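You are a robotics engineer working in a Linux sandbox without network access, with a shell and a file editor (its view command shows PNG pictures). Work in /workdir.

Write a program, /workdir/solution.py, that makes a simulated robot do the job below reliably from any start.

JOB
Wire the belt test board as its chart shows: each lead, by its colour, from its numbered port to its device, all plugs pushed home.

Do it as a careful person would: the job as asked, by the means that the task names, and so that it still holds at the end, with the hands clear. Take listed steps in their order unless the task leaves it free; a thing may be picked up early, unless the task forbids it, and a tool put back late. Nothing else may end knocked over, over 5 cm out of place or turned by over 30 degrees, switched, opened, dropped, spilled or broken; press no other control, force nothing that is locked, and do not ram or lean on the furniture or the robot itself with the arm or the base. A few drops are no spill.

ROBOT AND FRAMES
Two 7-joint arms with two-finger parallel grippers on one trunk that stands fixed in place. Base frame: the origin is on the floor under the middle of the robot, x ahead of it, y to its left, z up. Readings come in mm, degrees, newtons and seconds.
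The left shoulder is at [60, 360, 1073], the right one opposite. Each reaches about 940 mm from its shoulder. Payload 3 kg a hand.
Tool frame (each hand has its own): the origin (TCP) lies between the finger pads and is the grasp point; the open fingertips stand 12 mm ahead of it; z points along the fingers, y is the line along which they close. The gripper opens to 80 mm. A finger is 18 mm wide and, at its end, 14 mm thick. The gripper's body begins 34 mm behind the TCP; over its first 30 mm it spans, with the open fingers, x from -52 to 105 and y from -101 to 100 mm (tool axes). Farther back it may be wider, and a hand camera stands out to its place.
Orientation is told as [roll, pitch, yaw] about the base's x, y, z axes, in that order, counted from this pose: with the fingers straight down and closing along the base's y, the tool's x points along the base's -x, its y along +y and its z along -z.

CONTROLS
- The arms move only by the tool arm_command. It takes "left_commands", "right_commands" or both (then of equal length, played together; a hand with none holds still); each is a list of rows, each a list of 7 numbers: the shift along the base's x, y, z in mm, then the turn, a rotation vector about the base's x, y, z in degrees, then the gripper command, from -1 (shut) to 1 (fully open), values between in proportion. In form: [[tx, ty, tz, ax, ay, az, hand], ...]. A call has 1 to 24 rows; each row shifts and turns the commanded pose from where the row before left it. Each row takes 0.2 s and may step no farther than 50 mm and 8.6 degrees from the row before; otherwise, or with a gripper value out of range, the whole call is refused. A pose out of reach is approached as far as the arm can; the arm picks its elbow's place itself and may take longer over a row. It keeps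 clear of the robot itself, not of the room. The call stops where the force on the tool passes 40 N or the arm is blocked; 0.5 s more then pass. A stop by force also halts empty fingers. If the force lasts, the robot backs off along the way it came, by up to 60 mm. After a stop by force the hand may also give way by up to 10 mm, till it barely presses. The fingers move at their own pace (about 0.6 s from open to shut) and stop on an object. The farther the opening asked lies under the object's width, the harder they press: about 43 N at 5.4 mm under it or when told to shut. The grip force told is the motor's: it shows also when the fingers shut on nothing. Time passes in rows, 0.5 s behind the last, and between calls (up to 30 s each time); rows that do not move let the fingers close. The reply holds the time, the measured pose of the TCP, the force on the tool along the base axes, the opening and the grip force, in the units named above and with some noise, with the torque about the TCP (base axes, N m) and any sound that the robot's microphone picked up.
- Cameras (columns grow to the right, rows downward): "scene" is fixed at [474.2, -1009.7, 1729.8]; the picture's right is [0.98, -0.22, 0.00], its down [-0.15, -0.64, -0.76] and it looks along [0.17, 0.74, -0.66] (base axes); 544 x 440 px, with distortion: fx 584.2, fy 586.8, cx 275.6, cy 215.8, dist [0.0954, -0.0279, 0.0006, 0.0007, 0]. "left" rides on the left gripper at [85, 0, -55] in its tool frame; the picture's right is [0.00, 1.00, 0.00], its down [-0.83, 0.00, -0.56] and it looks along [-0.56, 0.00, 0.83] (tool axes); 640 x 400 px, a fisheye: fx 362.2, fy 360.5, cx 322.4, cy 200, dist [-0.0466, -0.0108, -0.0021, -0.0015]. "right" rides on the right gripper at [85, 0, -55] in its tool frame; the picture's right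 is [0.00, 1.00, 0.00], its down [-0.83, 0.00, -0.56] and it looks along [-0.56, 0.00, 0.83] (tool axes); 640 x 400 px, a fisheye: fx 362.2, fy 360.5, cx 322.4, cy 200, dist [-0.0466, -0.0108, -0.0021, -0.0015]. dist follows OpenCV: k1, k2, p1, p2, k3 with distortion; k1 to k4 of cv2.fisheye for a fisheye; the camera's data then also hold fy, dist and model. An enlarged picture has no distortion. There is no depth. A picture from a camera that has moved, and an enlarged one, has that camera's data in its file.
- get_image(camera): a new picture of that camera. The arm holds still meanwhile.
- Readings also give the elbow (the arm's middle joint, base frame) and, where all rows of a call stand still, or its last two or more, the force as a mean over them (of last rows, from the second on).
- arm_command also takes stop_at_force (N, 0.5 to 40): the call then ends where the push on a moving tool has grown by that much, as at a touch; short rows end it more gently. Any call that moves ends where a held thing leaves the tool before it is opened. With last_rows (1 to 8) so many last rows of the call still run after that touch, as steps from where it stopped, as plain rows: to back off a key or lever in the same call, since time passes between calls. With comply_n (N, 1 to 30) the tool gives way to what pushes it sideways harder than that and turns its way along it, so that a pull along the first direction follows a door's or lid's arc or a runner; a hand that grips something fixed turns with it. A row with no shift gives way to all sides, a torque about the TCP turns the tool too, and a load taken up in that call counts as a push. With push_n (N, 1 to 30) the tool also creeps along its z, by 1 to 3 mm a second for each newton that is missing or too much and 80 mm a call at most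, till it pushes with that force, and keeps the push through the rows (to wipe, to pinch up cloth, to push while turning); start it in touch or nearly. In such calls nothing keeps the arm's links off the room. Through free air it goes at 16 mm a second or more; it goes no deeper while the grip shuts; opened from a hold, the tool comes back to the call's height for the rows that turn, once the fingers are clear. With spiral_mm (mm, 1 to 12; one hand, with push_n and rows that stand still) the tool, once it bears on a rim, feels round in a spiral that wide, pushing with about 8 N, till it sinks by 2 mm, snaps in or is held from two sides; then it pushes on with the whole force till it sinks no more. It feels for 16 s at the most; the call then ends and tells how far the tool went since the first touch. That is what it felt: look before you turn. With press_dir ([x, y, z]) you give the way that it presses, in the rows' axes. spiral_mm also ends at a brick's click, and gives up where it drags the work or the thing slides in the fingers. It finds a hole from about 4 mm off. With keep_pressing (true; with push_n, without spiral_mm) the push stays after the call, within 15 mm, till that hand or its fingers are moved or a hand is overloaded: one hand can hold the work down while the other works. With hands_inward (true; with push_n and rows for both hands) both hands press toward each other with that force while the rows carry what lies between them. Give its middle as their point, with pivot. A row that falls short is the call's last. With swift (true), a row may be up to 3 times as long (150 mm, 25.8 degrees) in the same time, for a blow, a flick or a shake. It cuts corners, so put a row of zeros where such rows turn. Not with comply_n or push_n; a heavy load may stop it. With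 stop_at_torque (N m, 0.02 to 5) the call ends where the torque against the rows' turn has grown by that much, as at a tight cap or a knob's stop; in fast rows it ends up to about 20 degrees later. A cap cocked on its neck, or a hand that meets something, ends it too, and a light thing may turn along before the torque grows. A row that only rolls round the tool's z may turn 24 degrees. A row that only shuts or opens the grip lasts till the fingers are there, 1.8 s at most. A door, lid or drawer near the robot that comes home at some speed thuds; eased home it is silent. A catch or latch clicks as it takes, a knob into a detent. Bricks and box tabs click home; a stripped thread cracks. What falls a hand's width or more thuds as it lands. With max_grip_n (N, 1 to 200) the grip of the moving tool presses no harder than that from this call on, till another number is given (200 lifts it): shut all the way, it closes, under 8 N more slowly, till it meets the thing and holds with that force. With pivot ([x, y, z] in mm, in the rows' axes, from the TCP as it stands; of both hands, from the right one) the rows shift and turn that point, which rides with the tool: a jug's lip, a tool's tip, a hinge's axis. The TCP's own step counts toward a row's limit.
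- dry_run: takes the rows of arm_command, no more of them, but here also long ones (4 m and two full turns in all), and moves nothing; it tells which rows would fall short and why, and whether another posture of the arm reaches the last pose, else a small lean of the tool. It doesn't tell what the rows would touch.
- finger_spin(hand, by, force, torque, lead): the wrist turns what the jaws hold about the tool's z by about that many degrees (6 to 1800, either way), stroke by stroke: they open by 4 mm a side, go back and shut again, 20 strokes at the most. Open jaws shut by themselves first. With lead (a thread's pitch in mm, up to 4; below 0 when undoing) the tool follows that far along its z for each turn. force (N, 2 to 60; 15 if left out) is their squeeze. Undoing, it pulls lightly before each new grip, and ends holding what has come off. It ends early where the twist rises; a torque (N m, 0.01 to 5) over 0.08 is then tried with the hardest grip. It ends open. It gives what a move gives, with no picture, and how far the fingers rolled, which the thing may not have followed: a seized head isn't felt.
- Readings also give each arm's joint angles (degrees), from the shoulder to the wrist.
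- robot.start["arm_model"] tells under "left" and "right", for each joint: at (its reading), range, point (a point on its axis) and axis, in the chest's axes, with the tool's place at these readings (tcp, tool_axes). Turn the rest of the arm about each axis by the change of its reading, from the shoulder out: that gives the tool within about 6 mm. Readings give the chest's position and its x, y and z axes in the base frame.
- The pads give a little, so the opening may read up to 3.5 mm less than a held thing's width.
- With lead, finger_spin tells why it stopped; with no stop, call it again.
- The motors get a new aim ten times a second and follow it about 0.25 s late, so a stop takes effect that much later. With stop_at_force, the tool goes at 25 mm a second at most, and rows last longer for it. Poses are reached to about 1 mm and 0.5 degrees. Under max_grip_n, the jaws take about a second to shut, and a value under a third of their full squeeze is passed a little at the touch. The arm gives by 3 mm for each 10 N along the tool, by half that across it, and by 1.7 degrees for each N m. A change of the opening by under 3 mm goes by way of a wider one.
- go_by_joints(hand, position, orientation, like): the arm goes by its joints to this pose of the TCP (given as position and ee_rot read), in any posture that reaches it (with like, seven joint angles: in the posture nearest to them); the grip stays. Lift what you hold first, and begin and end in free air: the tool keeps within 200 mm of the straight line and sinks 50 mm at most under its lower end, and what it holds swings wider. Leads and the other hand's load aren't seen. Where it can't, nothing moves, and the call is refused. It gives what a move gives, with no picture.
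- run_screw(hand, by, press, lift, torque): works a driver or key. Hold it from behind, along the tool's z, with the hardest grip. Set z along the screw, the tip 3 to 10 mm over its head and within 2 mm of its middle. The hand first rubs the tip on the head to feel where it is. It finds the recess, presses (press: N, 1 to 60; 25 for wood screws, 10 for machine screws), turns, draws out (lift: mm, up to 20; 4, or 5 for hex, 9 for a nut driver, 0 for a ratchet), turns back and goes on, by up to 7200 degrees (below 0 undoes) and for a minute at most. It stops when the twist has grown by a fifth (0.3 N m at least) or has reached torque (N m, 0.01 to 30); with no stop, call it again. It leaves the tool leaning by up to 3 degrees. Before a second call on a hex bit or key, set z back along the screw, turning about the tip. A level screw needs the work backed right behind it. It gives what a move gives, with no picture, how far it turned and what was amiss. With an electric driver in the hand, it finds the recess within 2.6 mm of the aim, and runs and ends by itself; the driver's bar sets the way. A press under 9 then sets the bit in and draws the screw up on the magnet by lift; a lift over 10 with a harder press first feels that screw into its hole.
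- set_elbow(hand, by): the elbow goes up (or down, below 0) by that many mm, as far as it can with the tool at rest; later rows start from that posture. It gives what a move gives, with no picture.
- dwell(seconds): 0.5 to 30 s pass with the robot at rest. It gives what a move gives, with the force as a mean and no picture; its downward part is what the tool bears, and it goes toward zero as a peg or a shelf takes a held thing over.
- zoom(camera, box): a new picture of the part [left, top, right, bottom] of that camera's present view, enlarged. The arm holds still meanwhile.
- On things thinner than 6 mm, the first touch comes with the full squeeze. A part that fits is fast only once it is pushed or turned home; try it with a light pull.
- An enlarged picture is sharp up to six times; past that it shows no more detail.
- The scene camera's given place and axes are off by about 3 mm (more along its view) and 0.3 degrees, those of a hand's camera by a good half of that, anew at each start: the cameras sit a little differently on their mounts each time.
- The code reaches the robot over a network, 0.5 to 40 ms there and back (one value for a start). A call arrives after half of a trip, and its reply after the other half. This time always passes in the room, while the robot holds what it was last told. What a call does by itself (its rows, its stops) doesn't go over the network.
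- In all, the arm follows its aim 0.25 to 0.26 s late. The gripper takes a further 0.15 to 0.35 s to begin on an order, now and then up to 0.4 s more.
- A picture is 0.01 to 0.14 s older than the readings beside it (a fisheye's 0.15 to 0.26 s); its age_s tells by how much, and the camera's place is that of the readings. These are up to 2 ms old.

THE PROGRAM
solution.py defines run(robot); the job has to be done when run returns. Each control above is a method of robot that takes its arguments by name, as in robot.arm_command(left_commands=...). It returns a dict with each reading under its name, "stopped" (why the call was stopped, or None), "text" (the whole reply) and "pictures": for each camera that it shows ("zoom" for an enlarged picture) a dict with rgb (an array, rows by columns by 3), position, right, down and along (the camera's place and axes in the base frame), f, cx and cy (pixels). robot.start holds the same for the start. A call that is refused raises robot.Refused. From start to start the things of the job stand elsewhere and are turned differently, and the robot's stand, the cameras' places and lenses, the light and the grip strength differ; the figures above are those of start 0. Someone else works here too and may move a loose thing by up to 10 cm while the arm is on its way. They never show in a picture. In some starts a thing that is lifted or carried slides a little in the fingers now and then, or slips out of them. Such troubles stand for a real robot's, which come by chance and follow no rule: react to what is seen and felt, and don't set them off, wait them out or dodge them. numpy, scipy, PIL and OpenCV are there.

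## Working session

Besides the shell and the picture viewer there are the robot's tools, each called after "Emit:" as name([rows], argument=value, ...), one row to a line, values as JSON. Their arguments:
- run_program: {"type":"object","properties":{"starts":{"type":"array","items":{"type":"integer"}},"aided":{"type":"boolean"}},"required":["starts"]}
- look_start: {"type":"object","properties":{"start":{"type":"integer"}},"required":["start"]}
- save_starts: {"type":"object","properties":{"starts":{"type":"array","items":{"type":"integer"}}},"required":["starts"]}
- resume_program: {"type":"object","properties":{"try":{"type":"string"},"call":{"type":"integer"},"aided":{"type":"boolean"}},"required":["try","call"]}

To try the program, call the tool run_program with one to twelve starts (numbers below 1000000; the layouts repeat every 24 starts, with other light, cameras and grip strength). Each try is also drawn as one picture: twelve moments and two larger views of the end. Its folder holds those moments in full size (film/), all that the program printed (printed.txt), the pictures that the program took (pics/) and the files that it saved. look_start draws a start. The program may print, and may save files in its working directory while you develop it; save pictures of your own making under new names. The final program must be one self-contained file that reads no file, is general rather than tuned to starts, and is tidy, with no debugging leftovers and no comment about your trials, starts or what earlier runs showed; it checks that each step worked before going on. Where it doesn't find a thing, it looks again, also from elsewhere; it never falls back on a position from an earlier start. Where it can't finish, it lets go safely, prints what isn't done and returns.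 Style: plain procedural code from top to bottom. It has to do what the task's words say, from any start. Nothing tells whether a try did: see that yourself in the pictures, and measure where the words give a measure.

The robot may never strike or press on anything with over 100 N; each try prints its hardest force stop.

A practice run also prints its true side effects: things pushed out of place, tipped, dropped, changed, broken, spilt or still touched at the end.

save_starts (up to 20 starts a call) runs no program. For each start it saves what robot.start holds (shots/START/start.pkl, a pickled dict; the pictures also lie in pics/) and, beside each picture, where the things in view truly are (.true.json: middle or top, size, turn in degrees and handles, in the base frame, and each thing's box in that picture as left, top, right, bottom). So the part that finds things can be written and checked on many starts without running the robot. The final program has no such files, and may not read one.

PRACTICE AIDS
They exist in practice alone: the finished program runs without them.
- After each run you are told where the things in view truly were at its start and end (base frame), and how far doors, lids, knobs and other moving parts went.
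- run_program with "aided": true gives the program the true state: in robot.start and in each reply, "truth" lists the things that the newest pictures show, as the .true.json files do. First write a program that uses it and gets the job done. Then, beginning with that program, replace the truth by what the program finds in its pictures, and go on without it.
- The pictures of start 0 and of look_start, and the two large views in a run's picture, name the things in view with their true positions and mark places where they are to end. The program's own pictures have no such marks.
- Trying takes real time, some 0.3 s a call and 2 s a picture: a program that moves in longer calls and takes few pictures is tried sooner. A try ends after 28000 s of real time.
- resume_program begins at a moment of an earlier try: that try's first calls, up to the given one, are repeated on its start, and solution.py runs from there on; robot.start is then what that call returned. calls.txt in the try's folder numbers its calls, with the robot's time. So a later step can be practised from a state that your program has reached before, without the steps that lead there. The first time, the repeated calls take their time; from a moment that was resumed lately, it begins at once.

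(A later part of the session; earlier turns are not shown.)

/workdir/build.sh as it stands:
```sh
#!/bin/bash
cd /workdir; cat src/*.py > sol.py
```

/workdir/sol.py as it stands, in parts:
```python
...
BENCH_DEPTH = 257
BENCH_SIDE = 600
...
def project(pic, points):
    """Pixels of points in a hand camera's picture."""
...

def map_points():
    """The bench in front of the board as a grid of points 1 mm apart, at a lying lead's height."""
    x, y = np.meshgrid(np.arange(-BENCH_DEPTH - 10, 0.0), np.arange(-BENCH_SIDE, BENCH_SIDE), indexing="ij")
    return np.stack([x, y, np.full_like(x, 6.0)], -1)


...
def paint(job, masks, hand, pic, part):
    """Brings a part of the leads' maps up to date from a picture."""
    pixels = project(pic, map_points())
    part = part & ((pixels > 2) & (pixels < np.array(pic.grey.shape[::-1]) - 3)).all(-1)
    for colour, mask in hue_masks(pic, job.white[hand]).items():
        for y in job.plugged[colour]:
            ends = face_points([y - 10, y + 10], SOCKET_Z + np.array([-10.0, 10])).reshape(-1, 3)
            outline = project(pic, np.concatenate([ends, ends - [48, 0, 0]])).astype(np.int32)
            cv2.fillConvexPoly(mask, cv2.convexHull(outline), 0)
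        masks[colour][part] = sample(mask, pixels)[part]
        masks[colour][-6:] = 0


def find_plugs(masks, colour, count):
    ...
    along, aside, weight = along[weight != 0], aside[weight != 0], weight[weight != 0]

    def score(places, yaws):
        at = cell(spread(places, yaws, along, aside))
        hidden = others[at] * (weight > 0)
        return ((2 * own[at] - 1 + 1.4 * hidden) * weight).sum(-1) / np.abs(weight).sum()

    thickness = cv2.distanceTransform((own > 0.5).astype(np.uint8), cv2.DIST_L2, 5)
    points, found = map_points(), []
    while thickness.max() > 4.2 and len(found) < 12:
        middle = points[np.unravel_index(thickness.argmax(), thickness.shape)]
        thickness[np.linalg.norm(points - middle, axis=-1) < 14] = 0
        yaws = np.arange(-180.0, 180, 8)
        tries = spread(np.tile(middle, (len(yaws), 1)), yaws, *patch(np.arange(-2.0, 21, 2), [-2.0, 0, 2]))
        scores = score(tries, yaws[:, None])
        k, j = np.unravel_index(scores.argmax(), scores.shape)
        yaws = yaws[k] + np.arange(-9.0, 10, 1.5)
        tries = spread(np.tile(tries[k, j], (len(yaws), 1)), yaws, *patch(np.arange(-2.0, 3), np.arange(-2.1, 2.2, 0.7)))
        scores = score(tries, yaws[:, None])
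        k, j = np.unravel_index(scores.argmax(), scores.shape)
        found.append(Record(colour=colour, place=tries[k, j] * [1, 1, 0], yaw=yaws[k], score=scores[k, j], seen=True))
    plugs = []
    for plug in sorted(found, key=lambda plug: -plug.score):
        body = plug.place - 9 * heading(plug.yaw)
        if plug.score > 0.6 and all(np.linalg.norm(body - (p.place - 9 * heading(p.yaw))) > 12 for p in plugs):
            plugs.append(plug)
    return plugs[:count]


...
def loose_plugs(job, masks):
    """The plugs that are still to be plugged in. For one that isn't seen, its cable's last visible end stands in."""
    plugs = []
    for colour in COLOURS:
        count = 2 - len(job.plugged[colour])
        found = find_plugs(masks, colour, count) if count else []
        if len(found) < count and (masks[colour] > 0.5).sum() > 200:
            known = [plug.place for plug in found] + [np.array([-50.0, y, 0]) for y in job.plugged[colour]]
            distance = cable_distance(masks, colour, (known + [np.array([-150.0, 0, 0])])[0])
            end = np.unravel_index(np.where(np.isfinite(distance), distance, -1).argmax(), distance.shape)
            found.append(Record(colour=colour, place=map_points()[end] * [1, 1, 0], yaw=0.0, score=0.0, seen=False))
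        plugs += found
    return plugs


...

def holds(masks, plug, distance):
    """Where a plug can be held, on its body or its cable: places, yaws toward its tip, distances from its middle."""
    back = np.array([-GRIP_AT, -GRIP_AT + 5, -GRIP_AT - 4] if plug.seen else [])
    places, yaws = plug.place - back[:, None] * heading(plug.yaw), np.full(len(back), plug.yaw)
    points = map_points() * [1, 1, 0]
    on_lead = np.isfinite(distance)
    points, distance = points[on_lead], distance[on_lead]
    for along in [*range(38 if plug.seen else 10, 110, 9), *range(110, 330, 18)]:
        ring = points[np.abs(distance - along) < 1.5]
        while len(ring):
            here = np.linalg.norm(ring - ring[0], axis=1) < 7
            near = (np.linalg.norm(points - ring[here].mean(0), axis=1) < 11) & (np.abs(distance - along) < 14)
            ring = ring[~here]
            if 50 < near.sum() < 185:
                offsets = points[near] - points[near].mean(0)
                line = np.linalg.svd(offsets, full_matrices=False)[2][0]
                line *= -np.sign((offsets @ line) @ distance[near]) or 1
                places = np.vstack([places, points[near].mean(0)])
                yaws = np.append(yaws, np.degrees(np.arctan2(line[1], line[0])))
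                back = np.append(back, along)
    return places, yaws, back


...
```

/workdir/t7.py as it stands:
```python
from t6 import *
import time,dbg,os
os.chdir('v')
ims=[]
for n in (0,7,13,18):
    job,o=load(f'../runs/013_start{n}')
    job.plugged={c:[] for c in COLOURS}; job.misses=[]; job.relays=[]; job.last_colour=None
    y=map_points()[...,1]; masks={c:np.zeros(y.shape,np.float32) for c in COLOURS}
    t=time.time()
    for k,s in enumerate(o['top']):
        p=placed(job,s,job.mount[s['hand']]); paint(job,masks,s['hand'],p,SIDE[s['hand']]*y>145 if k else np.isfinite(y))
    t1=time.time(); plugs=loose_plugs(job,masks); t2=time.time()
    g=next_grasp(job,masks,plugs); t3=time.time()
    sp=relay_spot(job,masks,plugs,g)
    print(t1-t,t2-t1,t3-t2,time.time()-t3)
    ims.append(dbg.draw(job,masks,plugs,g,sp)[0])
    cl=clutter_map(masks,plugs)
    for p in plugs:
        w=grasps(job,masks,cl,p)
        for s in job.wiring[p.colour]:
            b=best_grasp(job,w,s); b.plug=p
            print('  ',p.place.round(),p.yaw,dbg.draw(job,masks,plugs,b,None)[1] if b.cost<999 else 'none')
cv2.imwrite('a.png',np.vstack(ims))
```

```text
   [-153.  231.    0.] -103.0 left orange->-345 relay cost 5.0 yaw -103 lean 10 flip 0 w 23 back 7 at -151,237
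   [-102.  208.    0.] -92.0 left yellow->84 direct cost 1.6 yaw -62 lean 10 flip 0 w 42 back 7 at -104,213
   [-102.  208.    0.] -92.0 left yellow->-175 relay cost 6.6 yaw -62 lean 10 flip 0 w 42 back 7 at -104,213
   [-53. 207.   0.] -90.5 left yellow->84 relay cost 10.8 yaw -73 lean 10 flip 0 w 19 back 200 at -50,406
   [-53. 207.   0.] -90.5 left yellow->-175 relay cost 10.8 yaw -73 lean 10 flip 0 w 19 back 200 at -50,406
   [-212. -176.    0.] 68.0 left green->42 direct cost 0.3 yaw 52 lean 10 flip 0 w 28 back 7 at -214,-182
   [-212. -176.    0.] 68.0 left green->335 direct cost 0.3 yaw 52 lean 10 flip 0 w 28 back 7 at -214,-182
   [-167. -195.    0.] 68.0 left green->42 direct cost 2.8 yaw 22 lean 10 flip 0 w 49 back 7 at -169,-201
   [-167. -195.    0.] 68.0 left green->335 direct cost 2.8 yaw 22 lean 10 flip 0 w 49 back 7 at -169,-201
   [-101. -194.    0.] 63.0 right blue->-42 direct cost 0.0 yaw 63 lean 10 flip 0 w 23 back 7 at -104,-200
   [-101. -194.    0.] 63.0 right blue->210 relay cost 5.0 yaw 63 lean 10 flip 0 w 23 back 7 at -104,-200
   [ -58. -216.    0.] 63.0 right blue->-42 direct cost 2.8 yaw 18 lean 10 flip 0 w 49 back 7 at -61,-222
   [ -58. -216.    0.] 63.0 right blue->210 relay cost 7.8 yaw 46 lean 10 flip 0 w 19 back 65 at -91,-279
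   [-179.  -54.    0.] -61.5 right purple->-84 direct cost 0.0 yaw -61 lean 10 flip 0 w 23 back 7 at -182,-47
   [-179.  -54.    0.] -61.5 right purple->-255 direct cost 0.0 yaw -61 lean 10 flip 0 w 23 back 7 at -182,-47
   [-137.  -31.    0.] -61.5 right purple->-84 direct cost 0.0 yaw -61 lean 10 flip 0 w 23 back 7 at -140,-24
   [-137.  -31.    0.] -61.5 right purple->-255 direct cost 0.0 yaw -61 lean 10 flip 0 w 23 back 7 at -140,-24
0.27872228622436523 2.583176612854004 2.084341287612915 1.728623628616333
   [-101.  123.    0.] -89.0 right orange->0 direct cost 1.2 yaw -59 lean 10 flip 0 w 36 back 7 at -101,130
   [-101.  123.    0.] -89.0 right orange->-344 direct cost 1.2 yaw -59 lean 10 flip 0 w 36 back 7 at -101,130
   [-54. 124.   0.] -89.0 left orange->0 relay cost 8.5 yaw -32 lean 22 flip 0 w 14 back 47 at -64,170
   [-54. 124.   0.] -89.0 left orange->-344 relay cost 8.5 yaw -32 lean 22 flip 0 w 14 back 47 at -64,170
   [-91. 196.   0.] -76.0 left yellow->84 relay cost 7.4 yaw -58 lean 10 flip 0 w 19 back 47 at -102,242
   [-91. 196.   0.] -76.0 left yellow->-174 relay cost 7.4 yaw -58 lean 10 flip 0 w 19 back 47 at -102,242
   [-44. 206.   0.] -76.0 left yellow->84 relay cost 10.0 yaw -54 lean 10 flip 0 w 19 back 164 at -83,369
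   [-44. 206.   0.] -76.0 left yellow->-174 relay cost 10.0 yaw -54 lean 10 flip 0 w 19 back 164 at -83,369
   [-149. -200.    0.] 97.0 right green->42 direct cost 0.0 yaw 97 lean 10 flip 0 w 23 back 7 at -148,-207
   [-149. -200.    0.] 97.0 right green->335 relay cost 5.0 yaw 97 lean 10 flip 0 w 23 back 7 at -148,-207
   [-198. -232.    0.] 87.0 right green->42 direct cost 0.0 yaw 87 lean 10 flip 0 w 23 back 7 at -198,-239
   [-198. -232.    0.] 87.0 right green->335 relay cost 5.0 yaw 87 lean 10 flip 0 w 23 back 7 at -198,-239
   [ -95. -227.    0.] 73.0 right blue->-42 direct cost 1.3 yaw 43 lean 10 flip 0 w 36 back 7 at -97,-233
   [ -95. -227.    0.] 73.0 right blue->210 relay cost 6.3 yaw 43 lean 10 flip 0 w 36 back 7 at -97,-233
   [ -53. -240.    0.] 71.0 right blue->-42 direct cost 4.5 yaw 14 lean 10 flip 0 w 66 back 7 at -54,-246
   [ -53. -240.    0.] 71.0 right blue->210 relay cost 8.9 yaw 36 lean 10 flip 0 w 26 back 74 at -80,-313
   [-169. -106.    0.] -68.0 right purple->-84 direct cost 0.0 yaw -68 lean 10 flip 0 w 23 back 7 at -171,-99
   [-169. -106.    0.] -68.0 right purple->-254 direct cost 0.0 yaw -68 lean 10 flip 0 w 23 back 7 at -171,-99
   [-125.  -88.    0.] -68.0 right purple->-84 direct cost 0.0 yaw -68 lean 10 flip 0 w 23 back 7 at -127,-81
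   [-125.  -88.    0.] -68.0 right purple->-254 direct cost 0.0 yaw -68 lean 10 flip 0 w 23 back 7 at -127,-81
0.25107812881469727 2.1156327724456787 1.9559075832366943 1.150768518447876
   [-192.  242.    0.] -71.0 left orange->0 direct cost 0.0 yaw -71 lean 10 flip 0 w 23 back 7 at -193,248
   [-192.  242.    0.] -71.0 left orange->-344 relay cost 5.0 yaw -71 lean 10 flip 0 w 23 back 7 at -193,248
   [-147.  257.    0.] -72.5 left orange->0 direct cost 0.0 yaw -72 lean 10 flip 0 w 23 back 7 at -148,263
   [-147.  257.    0.] -72.5 left orange->-344 relay cost 5.0 yaw -72 lean 10 flip 0 w 23 back 7 at -148,263
   [-102.  155.    0.] -90.5 left yellow->84 relay cost 8.8 yaw -85 lean 10 flip 0 w 30 back 65 at -110,219
   [-102.  155.    0.] -90.5 left yellow->-174 relay cost 8.8 yaw -85 lean 10 flip 0 w 30 back 65 at -110,219
   [-54. 155.   0.] -90.5 left yellow->84 relay cost 11.2 yaw -35 lean 10 flip 0 w 14 back 236 at -66,390
   [-54. 155.   0.] -90.5 left yellow->-174 relay cost 11.2 yaw -35 lean 10 flip 0 w 14 back 236 at -66,390
   [-206. -175.    0.] 76.0 left green->42 direct cost 0.3 yaw 61 lean 10 flip 0 w 28 back 7 at -207,-181
   [-206. -175.    0.] 76.0 left green->334 direct cost 0.3 yaw 61 lean 10 flip 0 w 28 back 7 at -207,-181
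   [-160. -186.    0.] 77.5 left green->42 direct cost 3.9 yaw 32 lean 10 flip 0 w 55 back 3 at -162,-186
   [-160. -186.    0.] 77.5 left green->334 direct cost 3.9 yaw 32 lean 10 flip 0 w 55 back 3 at -162,-186
   [-107. -224.    0.] 92.0 right blue->-42 direct cost 0.9 yaw 92 lean 10 flip 0 w 39 back 7 at -114,-231
   [-107. -224.    0.] 92.0 right blue->209 relay cost 5.9 yaw 92 lean 10 flip 0 w 39 back 7 at -114,-231
   [ -59. -223.    0.] 92.0 right blue->-42 relay cost 10.4 yaw 81 lean 10 flip 0 w 14 back 200 at -53,-423
   [ -59. -223.    0.] 92.0 right blue->209 relay cost 10.4 yaw 81 lean 10 flip 0 w 14 back 200 at -53,-423
   [-121.    2.    0.] -119.5 right purple->-84 direct cost 0.3 yaw 225 lean 10 flip 0 w 28 back 7 at -117,8
   [-121.    2.    0.] -119.5 right purple->-254 direct cost 0.3 yaw 225 lean 10 flip 0 w 28 back 7 at -117,8
   [-79. -21.   0.] -117.5 left purple->-84 relay cost 6.7 yaw 32 lean 10 flip 180 w 36 back 7 at -75,-15
   [-79. -21.   0.] -117.5 left purple->-254 relay cost 6.7 yaw 32 lean 10 flip 180 w 36 back 7 at -75,-15
0.3265697956085205 2.048966407775879 2.280249834060669 1.2573597431182861
   [-203.  267.    0.] -97.0 left orange->0 direct cost 0.0 yaw -97 lean 10 flip 0 w 23 back 7 at -201,274
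   [-203.  267.    0.] -97.0 left orange->-345 relay cost 5.0 yaw -97 lean 10 flip 0 w 23 back 7 at -201,274
   [-155.  262.    0.] -97.0 left orange->0 direct cost 0.0 yaw -97 lean 10 flip 0 w 23 back 7 at -154,269
   [-155.  262.    0.] -97.0 left orange->-345 relay cost 5.0 yaw -97 lean 10 flip 0 w 23 back 7 at -154,269
   [-110.  233.    0.] -87.5 left yellow->84 direct cost 0.0 yaw -87 lean 10 flip 0 w 23 back 7 at -110,240
   [-110.  233.    0.] -87.5 left yellow->-174 relay cost 5.0 yaw -87 lean 10 flip 0 w 23 back 7 at -110,240
   [-62. 235.   0.] -86.0 left yellow->84 relay cost 10.0 yaw -63 lean 10 flip 0 w 19 back 164 at -70,399
   [-62. 235.   0.] -86.0 left yellow->-174 relay cost 10.0 yaw -63 lean 10 flip 0 w 19 back 164 at -70,399
   [ -88. -282.    0.] 77.5 right green->42 relay cost 9.1 yaw 76 lean 10 flip 0 w 14 back 101 at -111,-382
   [ -88. -282.    0.] 77.5 right green->334 relay cost 9.1 yaw 76 lean 10 flip 0 w 14 back 101 at -111,-382
   [ -41. -291.    0.] 79.0 right green->42 relay cost 8.8 yaw 77 lean 10 flip 0 w 14 back 128 at -66,-419
   [ -41. -291.    0.] 79.0 right green->334 relay cost 8.8 yaw 77 lean 10 flip 0 w 14 back 128 at -66,-419
   [-106. -176.    0.] 82.5 left blue->-42 direct cost 0.6 yaw 67 lean 10 flip 0 w 34 back 7 at -109,-181
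   [-106. -176.    0.] 82.5 left blue->210 direct cost 0.6 yaw 67 lean 10 flip 0 w 34 back 7 at -109,-181
   [ -58. -182.    0.] 82.5 left blue->-42 relay cost 11.0 yaw 25 lean 22 flip 0 w 66 back 7 at -58,-188
   [ -58. -182.    0.] 82.5 left blue->210 relay cost 11.0 yaw 25 lean 22 flip 0 w 66 back 7 at -58,-188
   [-170.  -74.    0.] -125.5 left purple->-84 direct cost 0.0 yaw -125 lean 10 flip 0 w 23 back 7 at -166,-68
   [-170.  -74.    0.] -125.5 right purple->-255 direct cost 0.3 yaw 219 lean 10 flip 0 w 28 back 7 at -166,-68
   [-209.  -46.    0.] -125.5 left purple->-84 direct cost 0.0 yaw -125 lean 10 flip 0 w 23 back 7 at -205,-40
   [-209.  -46.    0.] -125.5 right purple->-255 direct cost 0.3 yaw 219 lean 10 flip 0 w 28 back 7 at -205,-40
```

```bash
cd /workdir && python3 - <<'E'
s=open('src/d_survey.py').read()
s=s.replace('''def map_points():
    """The bench in front of the board as a grid of points 1 mm apart, at a lying lead's height."""
    x, y = np.meshgrid(np.arange(-BENCH_DEPTH - 10, 0.0), np.arange(-BENCH_SIDE, BENCH_SIDE), indexing="ij")
    return np.stack([x, y, np.full_like(x, 6.0)], -1)
''','''# The bench in front of the board is mapped on a grid of points 1 mm apart.
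MAP = np.mgrid[-BENCH_DEPTH - 10:0, -BENCH_SIDE:BENCH_SIDE, 0:1][..., 0].transpose(1, 2, 0).astype(float)
''')
s=s.replace("project(pic, map_points())","project(pic, MAP + [0, 0, 6.0])")
s=s.replace("points, found = map_points(), []","found = []").replace("""        middle = points[np.unravel_index(thickness.argmax(), thickness.shape)]
        thickness[np.linalg.norm(points - middle, axis=-1) < 14] = 0
""","""        row, column = np.unravel_index(thickness.argmax(), thickness.shape)
        middle = MAP[row, column]
        cv2.circle(thickness, (int(column), int(row)), 14, 0, -1)
""").replace("tries[k, j] * [1, 1, 0]","tries[k, j]").replace("map_points()[end] * [1, 1, 0]","MAP[end]").replace("map_points()","MAP")
open('src/d_survey.py','w').write(s)
s=open('src/e_plan.py').read()
s=s.replace("""    points = map_points() * [1, 1, 0]
    on_lead = np.isfinite(distance)
    points, distance = points[on_lead], distance[on_lead]""","""    points, distance = MAP[np.isfinite(distance)], distance[np.isfinite(distance)]""").replace("def holds(masks, plug, distance)","def holds(plug, distance)").replace("holds(masks, plug, distance)","holds(plug, distance)")
open('src/e_plan.py','w').write(s)
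s=open('src/f_handle.py').read()
s=s.replace("map_points()","MAP")
open('src/f_handle.py','w').write(s)
E
./build.sh; sed -i 's/map_points()/MAP/' t7.py; python3 t7.py | grep -v "^ "
cat > mk.sh <<'E'
#!/bin/bash
cd /workdir; ./build.sh; (echo "import sys; sys.path.insert(0,'/workdir')"; cat sol.py) > solution.py
E
chmod +x mk.sh; ./mk.sh
```

```text
0.35974931716918945 1.6296298503875732 1.8516361713409424 1.0878427028656006
0.2265021800994873 1.5291316509246826 1.725799560546875 1.2550628185272217
0.2567014694213867 1.4834201335906982 1.7745742797851562 1.0163826942443848
0.27887845039367676 1.4553349018096924 1.941746473312378 1.2775990962982178
```

Emit:
run_program(starts=[0,13])

```text
start 0: the program ran to its end; ended at 990 s after 614 calls; force stops 0; side effects: none; picture: runs/014_start0/film.png
truly, at the start (base frame, mm): yellow lead middle [710.0, 349.0, 743.0]; yellow plug middle [683.0, 208.0, 747.0], turned -1.0 degrees; yellow plug middle [731.0, 207.0, 747.0], turned 178.0 degrees; green lead middle [543.0, -318.0, 741.0]; green plug middle [573.0, -178.0, 747.0], turned -23.0 degrees; green plug middle [617.0, -196.0, 747.0], turned -23.0 degrees; orange lead middle [641.0, 374.0, 743.0]; orange plug middle [586.0, 242.0, 747.0], turned -12.0 degrees; orange plug middle [632.0, 231.0, 747.0], turned 167.0 degrees; blue lead middle [641.0, -333.0, 743.0]; blue plug middle [683.0, -196.0, 747.0], turned 153.0 degrees; blue plug middle [725.0, -217.0, 747.0], turned 152.0 degrees; purple lead middle [561.0, 84.0, 743.0]; purple plug middle [605.0, -53.0, 747.0], turned -152.0 degrees; purple plug middle [647.0, -30.0, 747.0], turned -152.0 degrees
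truly, at the end (base frame, mm): yellow lead middle [669.0, -45.0, 771.0]; yellow plug middle [770.0, 84.0, 792.0], turned 95.0 degrees; yellow plug middle [770.0, -174.0, 792.0], turned 82.0 degrees; green lead middle [578.0, 338.0, 698.0]; green plug middle [768.0, 335.0, 792.0], turned -92.0 degrees; green plug middle [534.0, 333.0, 484.0], turned 81.0 degrees; orange lead middle [693.0, -171.0, 783.0]; orange plug middle [770.0, 0.0, 792.0], turned -88.0 degrees; orange plug middle [770.0, -345.0, 792.0], turned -130.0 degrees; blue lead middle [664.0, 50.0, 785.0]; blue plug middle [770.0, -42.0, 792.0], turned 85.0 degrees; blue plug middle [770.0, 210.0, 792.0], turned -90.0 degrees; purple lead middle [668.0, -129.0, 771.0]; purple plug middle [770.0, -84.0, 792.0], turned -91.0 degrees; purple plug middle [770.0, -255.0, 792.0], turned 94.0 degrees
end {'orange': [np.float64(0.0), np.float64(-345.3879574274862)], 'yellow': [np.float64(84.0), np.float64(-175.14568301603575)], 'green': [np.float64(335.3415953287513)], 'blue': [np.float64(-42.0), np.float64(210.20027710766504)], 'purple': [np.float64(-84.0), np.float64(-255.34188041125122)]} 989.7

start 13: the program ran to its end; ended at 1135 s after 711 calls; force stops 0; side effects: none; picture: runs/014_start13/film.png
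truly, at the start (base frame, mm): yellow lead middle [708.0, 298.0, 743.0]; yellow plug middle [682.0, 157.0, 747.0], turned -1.0 degrees; yellow plug middle [729.0, 156.0, 747.0], turned 179.0 degrees; green lead middle [567.0, -320.0, 743.0]; green plug middle [578.0, -177.0, 747.0], turned -12.0 degrees; green plug middle [624.0, -188.0, 747.0], turned -13.0 degrees; orange lead middle [570.0, 384.0, 743.0]; orange plug middle [592.0, 243.0, 747.0], turned 20.0 degrees; orange plug middle [637.0, 258.0, 747.0], turned -162.0 degrees; blue lead middle [704.0, -365.0, 743.0]; blue plug middle [677.0, -225.0, 747.0], turned -179.0 degrees; blue plug middle [725.0, -223.0, 747.0], turned -180.0 degrees; purple lead middle [675.0, 114.0, 743.0]; purple plug middle [662.0, 0.0, 747.0], turned -29.0 degrees; purple plug middle [704.0, -23.0, 747.0], turned 150.0 degrees
truly, at the end (base frame, mm): yellow lead middle [693.0, -18.0, 789.0]; yellow plug middle [770.0, 84.0, 792.0], turned -90.0 degrees; yellow plug middle [770.0, -174.0, 792.0], turned -92.0 degrees; green lead middle [707.0, 171.0, 791.0]; green plug middle [770.0, 42.0, 792.0], turned 91.0 degrees; green plug middle [768.0, 334.0, 793.0], turned 98.0 degrees; orange lead middle [675.0, -159.0, 771.0]; orange plug middle [770.0, 0.0, 792.0], turned 89.0 degrees; orange plug middle [769.0, -344.0, 792.0], turned 90.0 degrees; blue lead middle [686.0, 55.0, 782.0]; blue plug middle [770.0, -42.0, 792.0], turned 90.0 degrees; blue plug middle [770.0, 210.0, 792.0], turned -89.0 degrees; purple lead middle [698.0, -185.0, 764.0]; purple plug middle [770.0, -84.0, 792.0], turned -102.0 degrees; purple plug middle [758.0, -273.0, 748.0], turned 44.0 degrees
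end {'orange': [np.float64(0.0), np.float64(-344.7381890610056)], 'yellow': [np.float64(84.0), np.float64(-174.84028529171363)], 'green': [np.float64(334.9276204768737), np.float64(42.0)], 'blue': [np.float64(-42.0), np.float64(209.94209413458643)], 'purple': [np.float64(-84.0), np.float64(-254.73104883030553)]} 1135.5
```

```bash
cd /workdir; cat > lg.py <<'E'
import sys,re
for l in open(sys.argv[1]+'/log.txt'):
    l=re.sub(r'\s+',' ',l.strip())
    if l.startswith('carry True') or l.startswith('chart') or l.startswith('eased'): continue
    l=l.replace(' None','').replace('the push on the tool','push')
    print(('\n' if l.startswith('plan') else ' ;')+l[:110],end='')
print()
E
python3 lg.py runs/014_start0 | head -24 | cut -c1-700
```

```text
plan 1 t=61 real 86 right purple->-84 direct cost 0.0 yaw -61 lean 10 flip 0 w 23 back 7 at -182,-47 ;closer 1 t=70 real 95 right purple->-84 direct cost 0.0 yaw -61 lean 10 flip 0 w 23 back 7 at -180,-49 ;lowered 1.0 [ 0.6 -0.8 -0.1] stopped in row 11 (right hand): the force on the tool changed by as much as was a ;shut 14.0 43.5 [-0.3 0.7 0.8] [-180.1 -50.7 15.1] ;held [-3.54 1.51 -1.43 -0.75 -0.08] 1.0 0.07 ;enter [ 2.8 0.4 -0.4] [-2.2 0.5 -1.6] ;spiral [11.7 0.2 -0.5] [-1.6 0.7 -0.2] stopped in row 3 (right hand): it sank and bears again, or is held from ;push [11.7 0.2 -0.5] [-1. 0.2 -0.8] stopped in row 5 (right hand): the force on the tool changed by as much as ;push [11.7 0.2 -0.4] [
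plan 2 t=118 real 173 right blue->-42 direct cost 0.0 yaw 62 lean 10 flip 0 w 23 back 7 at -104,-200 ;closer 2 t=126 real 181 right blue->-42 direct cost 0.0 yaw 63 lean 10 flip 0 w 23 back 7 at -104,-200 ;lowered 0.9 [-0.4 0.6 1.1] stopped in row 10 (right hand): the force on the tool changed by as much as was ask ;shut 13.7 43.0 [-0.5 0.5 0.4] [-104.6 -199.6 14.9] ;held [-4.02 1.38 -1.17 -0.96 0.18] 1.0 0.07 ;enter [ 3.7 0.3 -0.2] [-3.4 -2.6 0. ] ;push [11.4 0. -0.2] [-17.4 -4.5 4.6] True
plan 3 t=162 real 234 left green->335 direct cost 0.0 yaw 49 lean 10 flip 0 w 23 back 7 at -213,-160 ;closer 3 t=170 real 242 left green->335 direct cost 0.0 yaw 50 lean 10 flip 0 w 23 back 7 at -210,-158 ;lowered 0.8 [ 0.4 -0. 1. ] stopped in row 12 (left hand): the force on the tool changed by as much as was aske ;shut 13.8 42.9 [ 0.7 0.2 -0.2] [-210.5 -157.2 14.7] ;held [-5.32 1.67 -1.71 2.24 0.67] 1.0 0.05 ;enter [ 2.9 0.3 -0.7] [-1.1 -1.9 1.1] stopped in row 8 (left hand): the force on the tool changed by as much a ;spiral [11.7 -0.3 -0.1] [ 0.2 -1.1 0.3] stopped in row 3 (left hand): it sank and bears again, or is held from ;push [13. -0.1 -0.3] [-15.6 -2.1 4.6] True
plan 4 t=218 real 316 left green->42 direct cost 0.0 yaw -97 lean 10 flip 0 w 23 back 7 at -200,-76 ;closer 4 t=226 real 324 left green->42 direct cost 0.0 yaw -95 lean 10 flip 0 w 23 back 7 at -202,-77 ;lowered 0.8 [0.8 0.6 0.5] stopped in row 11 (left hand): the force on the tool changed by as much as was asked ;shut 13.7 42.8 [-0.7 -0.4 -0.3] [-202.5 -78.3 15. ] ;held [ 2.02 1.7 -3.28 10.68 -0.38] 0.98 0.06
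plan 5 t=260 real 397 right purple->-255 direct cost 0.6 yaw 27 lean 10 flip 0 w 34 back 7 at -64,98 ;closer 5 t=267 real 405 right purple->-255 direct cost 1.2 yaw 27 lean 10 flip 0 w 44 back 7 at -66,101 ;lowered 0.6 [-1.1 -0.6 -0.3] stopped in row 12 (right hand): the force on the tool changed by as much as was a ;shut 14.2 43.3 [ 0.1 -0.7 0.6] [-67.2 100.4 15. ] ;held [-2.2 1.54 -1.56 -1.07 -0.31] 1.0 0.06 ;enter [ 3.1 0.4 -0.6] [-2.8 -0.7 0. ] ;push [11.4 0.5 -0.8] [-0.9 -0.2 0.4] stopped in row 12 (right hand): the force on the tool changed by as much  ;push [11.4 0.6 -0.9] [-18.3 -0.4 3.9] True
plan 6 t=309 real 525 left orange->0 direct cost 0.0 yaw -102 lean 10 flip 0 w 23 back 7 at -196,248 ;closer 6 t=317 real 535 left orange->0 direct cost 0.0 yaw -104 lean 10 flip 0 w 23 back 7 at -198,245 ;lowered 0.9 [-0.3 -0.2 0.3] stopped in row 10 (left hand): the force on the tool changed by as much as was ask ;shut 13.8 42.6 [ 0.2 -0. 1.1] [-197.9 245.3 15. ] ;held [-0.45 1.37 -1.39 11.38 0.48] 0.97 0.06
plan 7 t=349 real 604 left orange->0 direct cost 0.0 yaw -20 lean 10 flip 0 w 23 back 7 at -159,-1 ;closer 7 t=355 real 613 left orange->0 direct cost 0.0 yaw -18 lean 10 flip 0 w 23 back 7 at -156,-1 ;lowered 0.7 [0.4 0.3 0. ] stopped in row 11 (left hand): the force on the tool changed by as much as was asked ;shut 13.7 43.1 [-0.1 -0.7 -0.5] [-155.5 -1. 15.7] ;held [-3.2 1.43 -2.11 3.98 -0.24] 0.99 0.07 ;enter [ 1.9 -0.3 1.3] [0.3 2.4 0.1] stopped in row 7 (left hand): the force on the tool changed by as much as  ;spiral [10.7 0.3 1.5] [-0.8 0.8 -0.1] stopped in row 3 (left hand): it sank and bears again, or is held from t ;push [11.6 -0.2 1.4] [-14.1 4.8 3.1] True
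plan 8 t=395 real 692 left yellow->84 direct cost 1.6 yaw -62 lean 10 flip 0 w 42 back 7 at -104,213 ;closer 8 t=402 real 701 left yellow->84 direct cost 1.6 yaw -60 lean 10 flip 0 w 42 back 7 at -104,211 ;lowered 0.8 [-0.3 0.5 -0.3] stopped in row 11 (left hand): the force on the tool changed by as much as was ask ;shut 13.7 42.9 [-0.4 0.4 -0.2] [-104. 210.9 14.9] ;held [ 0.12 1.7 -0.64 -1.28 0.25] 1.0 0.07 ;enter [3. 0.3 0. ] [-3.7 -1.8 -1. ] ;push [11.4 0.3 -0.1] [-0.9 -0.8 -1. ] stopped in row 12 (left hand): the force on the tool changed by as much  ;push [11.3 0.4 -0.2] [-1.9 -2.2 -0.9] stopped in row 5 (left hand): the force on the tool changed by as much a ;push [11.3 0.2 -0.2] [-1.4
plan 9 t=441 real 774 left yellow->-175 relay cost 7.8 yaw -5 lean 22 flip 0 w 28 back 12 at -39,200 ;closer 9 t=446 real 782 left yellow->-175 relay cost 7.8 yaw -7 lean 22 flip 0 w 28 back 12 at -38,201 spot -2 ;lowered 0.7 [0. 0.2 0.7] stopped in row 11 (left hand): the force on the tool changed by as much as was asked; ;shut 14.0 42.9 [ 1.2 0.2 -0.1] [-37.7 200.6 15.8]
plan 10 t=478 real 842 right yellow->-175 direct cost 0.0 yaw 82 lean 10 flip 0 w 23 back 7 at -211,211 ;closer 10 t=484 real 851 right yellow->-175 direct cost 0.0 yaw 82 lean 10 flip 0 w 23 back 7 at -209,217 ;lowered 0.8 [0.2 0.2 0.9] stopped in row 11 (right hand): the force on the tool changed by as much as was aske ;shut 14.1 43.0 [-0.2 0.7 0.9] [-209.2 216.7 15.8] ;held [-1.77 1.37 -2.78 4.99 0.14] 1.0 0.06 ;enter [2. 0.3 0.2] [-0.2 0.2 1.1] stopped in row 8 (right hand): the force on the tool changed by as much as w ;spiral [11.9 0.2 0.3] [ 0.8 0.5 -0.7] stopped in row 3 (right hand): it sank and bears again, or is held from  ;push [12.2 0.3 0.4] [-1.3 -0.6 0.8] stopped in row 5 (rig
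plan 11 t=530 real 958 right orange->-345 direct cost 3.1 yaw 17 lean 10 flip 0 w 52 back 12 at -94,143 ;closer 11 t=536 real 966 right orange->-345 relay cost 7.2 yaw 49 lean 10 flip 0 w 14 back 56 at -123,119 spot ;lowered 1.0 [-0.7 -0.2 0.5] stopped in row 11 (right hand): the force on the tool changed by as much as was as ;shut 3.0 42.9 [ 0.4 -0.2 0.7] [-122.2 120.5 15.2]
plan 12 t=565 real 1026 right orange->-345 direct cost 0.0 yaw 76 lean 10 flip 0 w 23 back 7 at -153,150 ;closer 12 t=572 real 1034 right orange->-345 direct cost 0.0 yaw 76 lean 10 flip 0 w 23 back 7 at -151,157 ;lowered 0.8 [ 0.8 0.1 -0.2] stopped in row 12 (right hand): the force on the tool changed by as much as was as ;shut 14.0 43.0 [-0.7 0.1 -0.4] [-151.8 157.9 14.9] ;held [-6.16 1.53 -1.05 -0.81 0.59] 1.0 0.06 ;enter [ 3.1 0.7 -0.2] [-2.5 1.4 1.1] ;push [11.1 0.9 -0. ] [ 0.4 -0. -0.7] stopped in row 12 (right hand): the force on the tool changed by as much  ;push [11.2 0.9 0.1] [-18.2 0.6 4.5] True
plan 13 t=612 real 1127 right blue->210 relay cost 5.0 yaw -88 lean 10 flip 0 w 23 back 7 at -199,-284 ;closer 13 t=618 real 1135 right blue->210 relay cost 5.0 yaw -87 lean 10 flip 0 w 23 back 7 at -198,-289 spot  ;lowered 0.7 [-0.1 0.7 0.2] stopped in row 11 (right hand): the force on the tool changed by as much as was ask ;shut 13.8 43.1 [-0.5 -0.5 0. ] [-199.2 -290.3 14.7]
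plan 14 t=648 real 1212 left blue->210 direct cost 0.0 yaw 46 lean 10 flip 0 w 23 back 7 at -129,81 ;closer 14 t=654 real 1221 left blue->210 direct cost 0.0 yaw 46 lean 10 flip 0 w 23 back 7 at -128,84 ;lowered 0.7 [0.3 1. 0.5] stopped in row 11 (left hand): the force on the tool changed by as much as was asked; ;shut 14.0 43.5 [0.1 0.7 0.9] [-128.1 85.4 14.8] ;held [-5.58 1.7 -0.71 -0.65 0.48] 1.0 0.08 ;enter [2. 0.3 0.1] [ 0.3 0.4 -0.2] stopped in row 7 (left hand): the force on the tool changed by as much as w ;spiral [10.4 0.2 0.8] [-0.3 0.3 0.1] stopped in row 3 (left hand): it sank and bears again, or is held from tw ;push [11.9 0. 0.8] [-14.8 0.3 3. ] True
plan 15 t=699 real 1315 left green->42 relay cost 6.8 yaw -171 lean 10 flip 0 w 14 back 37 at -237,329 ;closer 15 t=708 real 1325 none
plan 16 t=719 real 1340 left green->42 relay cost 7.2 yaw -184 lean 10 flip 0 w 14 back 55 at -214,329 ;closer 16 t=727 real 1349 none
plan 17 t=739 real 1365 left green->42 relay cost 7.3 yaw 6 lean 10 flip 180 w 14 back 37 at -234,329 ;closer 17 t=743 real 1371 none
plan 18 t=750 real 1383 left green->42 relay cost 7.6 yaw -180 lean 10 flip 0 w 14 back 73 at -196,328 ;closer 18 t=758 real 1392 none
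plan 19 t=770 real 1407 left green->42 relay cost 7.7 yaw -5 lean 10 flip 180 w 14 back 55 at -215,328 ;closer 19 t=773 real 1413 none
plan 20 t=781 real 1425 left green->42 relay cost 8.0 yaw -174 lean 10 flip 0 w 14 back 91 at -178,329 ;closer 20 t=789 real 1435 none
plan 21 t=800 real 1450 left green->42 relay cost 8.1 yaw -145 lean 10 flip 0 w 26 back 37 at -233,330 ;closer 21 t=807 real 1458 none
plan 22 t=817 real 1472 left green->42 relay cost 8.1 yaw 0 lean 10 flip 180 w 14 back 73 at -196,328 ;closer 22 t=820 real 1478 left green->42 relay cost 8.1 yaw -1 lean 10 flip 180 w 14 back 73 at -195,327 spot  ;lowered 0.9 [ 0.1 -0.9 0.4] stopped in row 10 (left hand): the force on the tool changed by as much as was ask ;shut 2.5 43.0 [0.5 0.4 0.4] [-196.2 328.4 15. ]
plan 23 t=846 real 1520 left green->42 relay cost 7.9 yaw -184 lean 10 flip 0 w 30 back 46 at -225,340 ;closer 23 t=854 real 1529 none
```

```bash
cd /workdir && cat > pl.py <<'E'
import sys,glob,cv2,numpy as np,os
d=sys.argv[1]; a=int(sys.argv[2]); b=int(sys.argv[3])
ims=[]
for k in range(a,b+1):
    f=f'{d}/closer{k:02d}.png'
    if not os.path.exists(f) or len(sys.argv)>4: f=f'{d}/plan{k:02d}.png'
    if os.path.exists(f): ims.append(cv2.resize(cv2.imread(f)[:,:1150],None,fx=.8,fy=.8,interpolation=cv2.INTER_AREA))
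if len(ims)%2: ims.append(ims[0]*0)
cv2.imwrite('v/a.png',np.vstack([np.hstack(ims[i:i+2]) for i in range(0,len(ims),2)]))
E
python3 pl.py runs/014_start0 1 14
```

```text
(no output)
```

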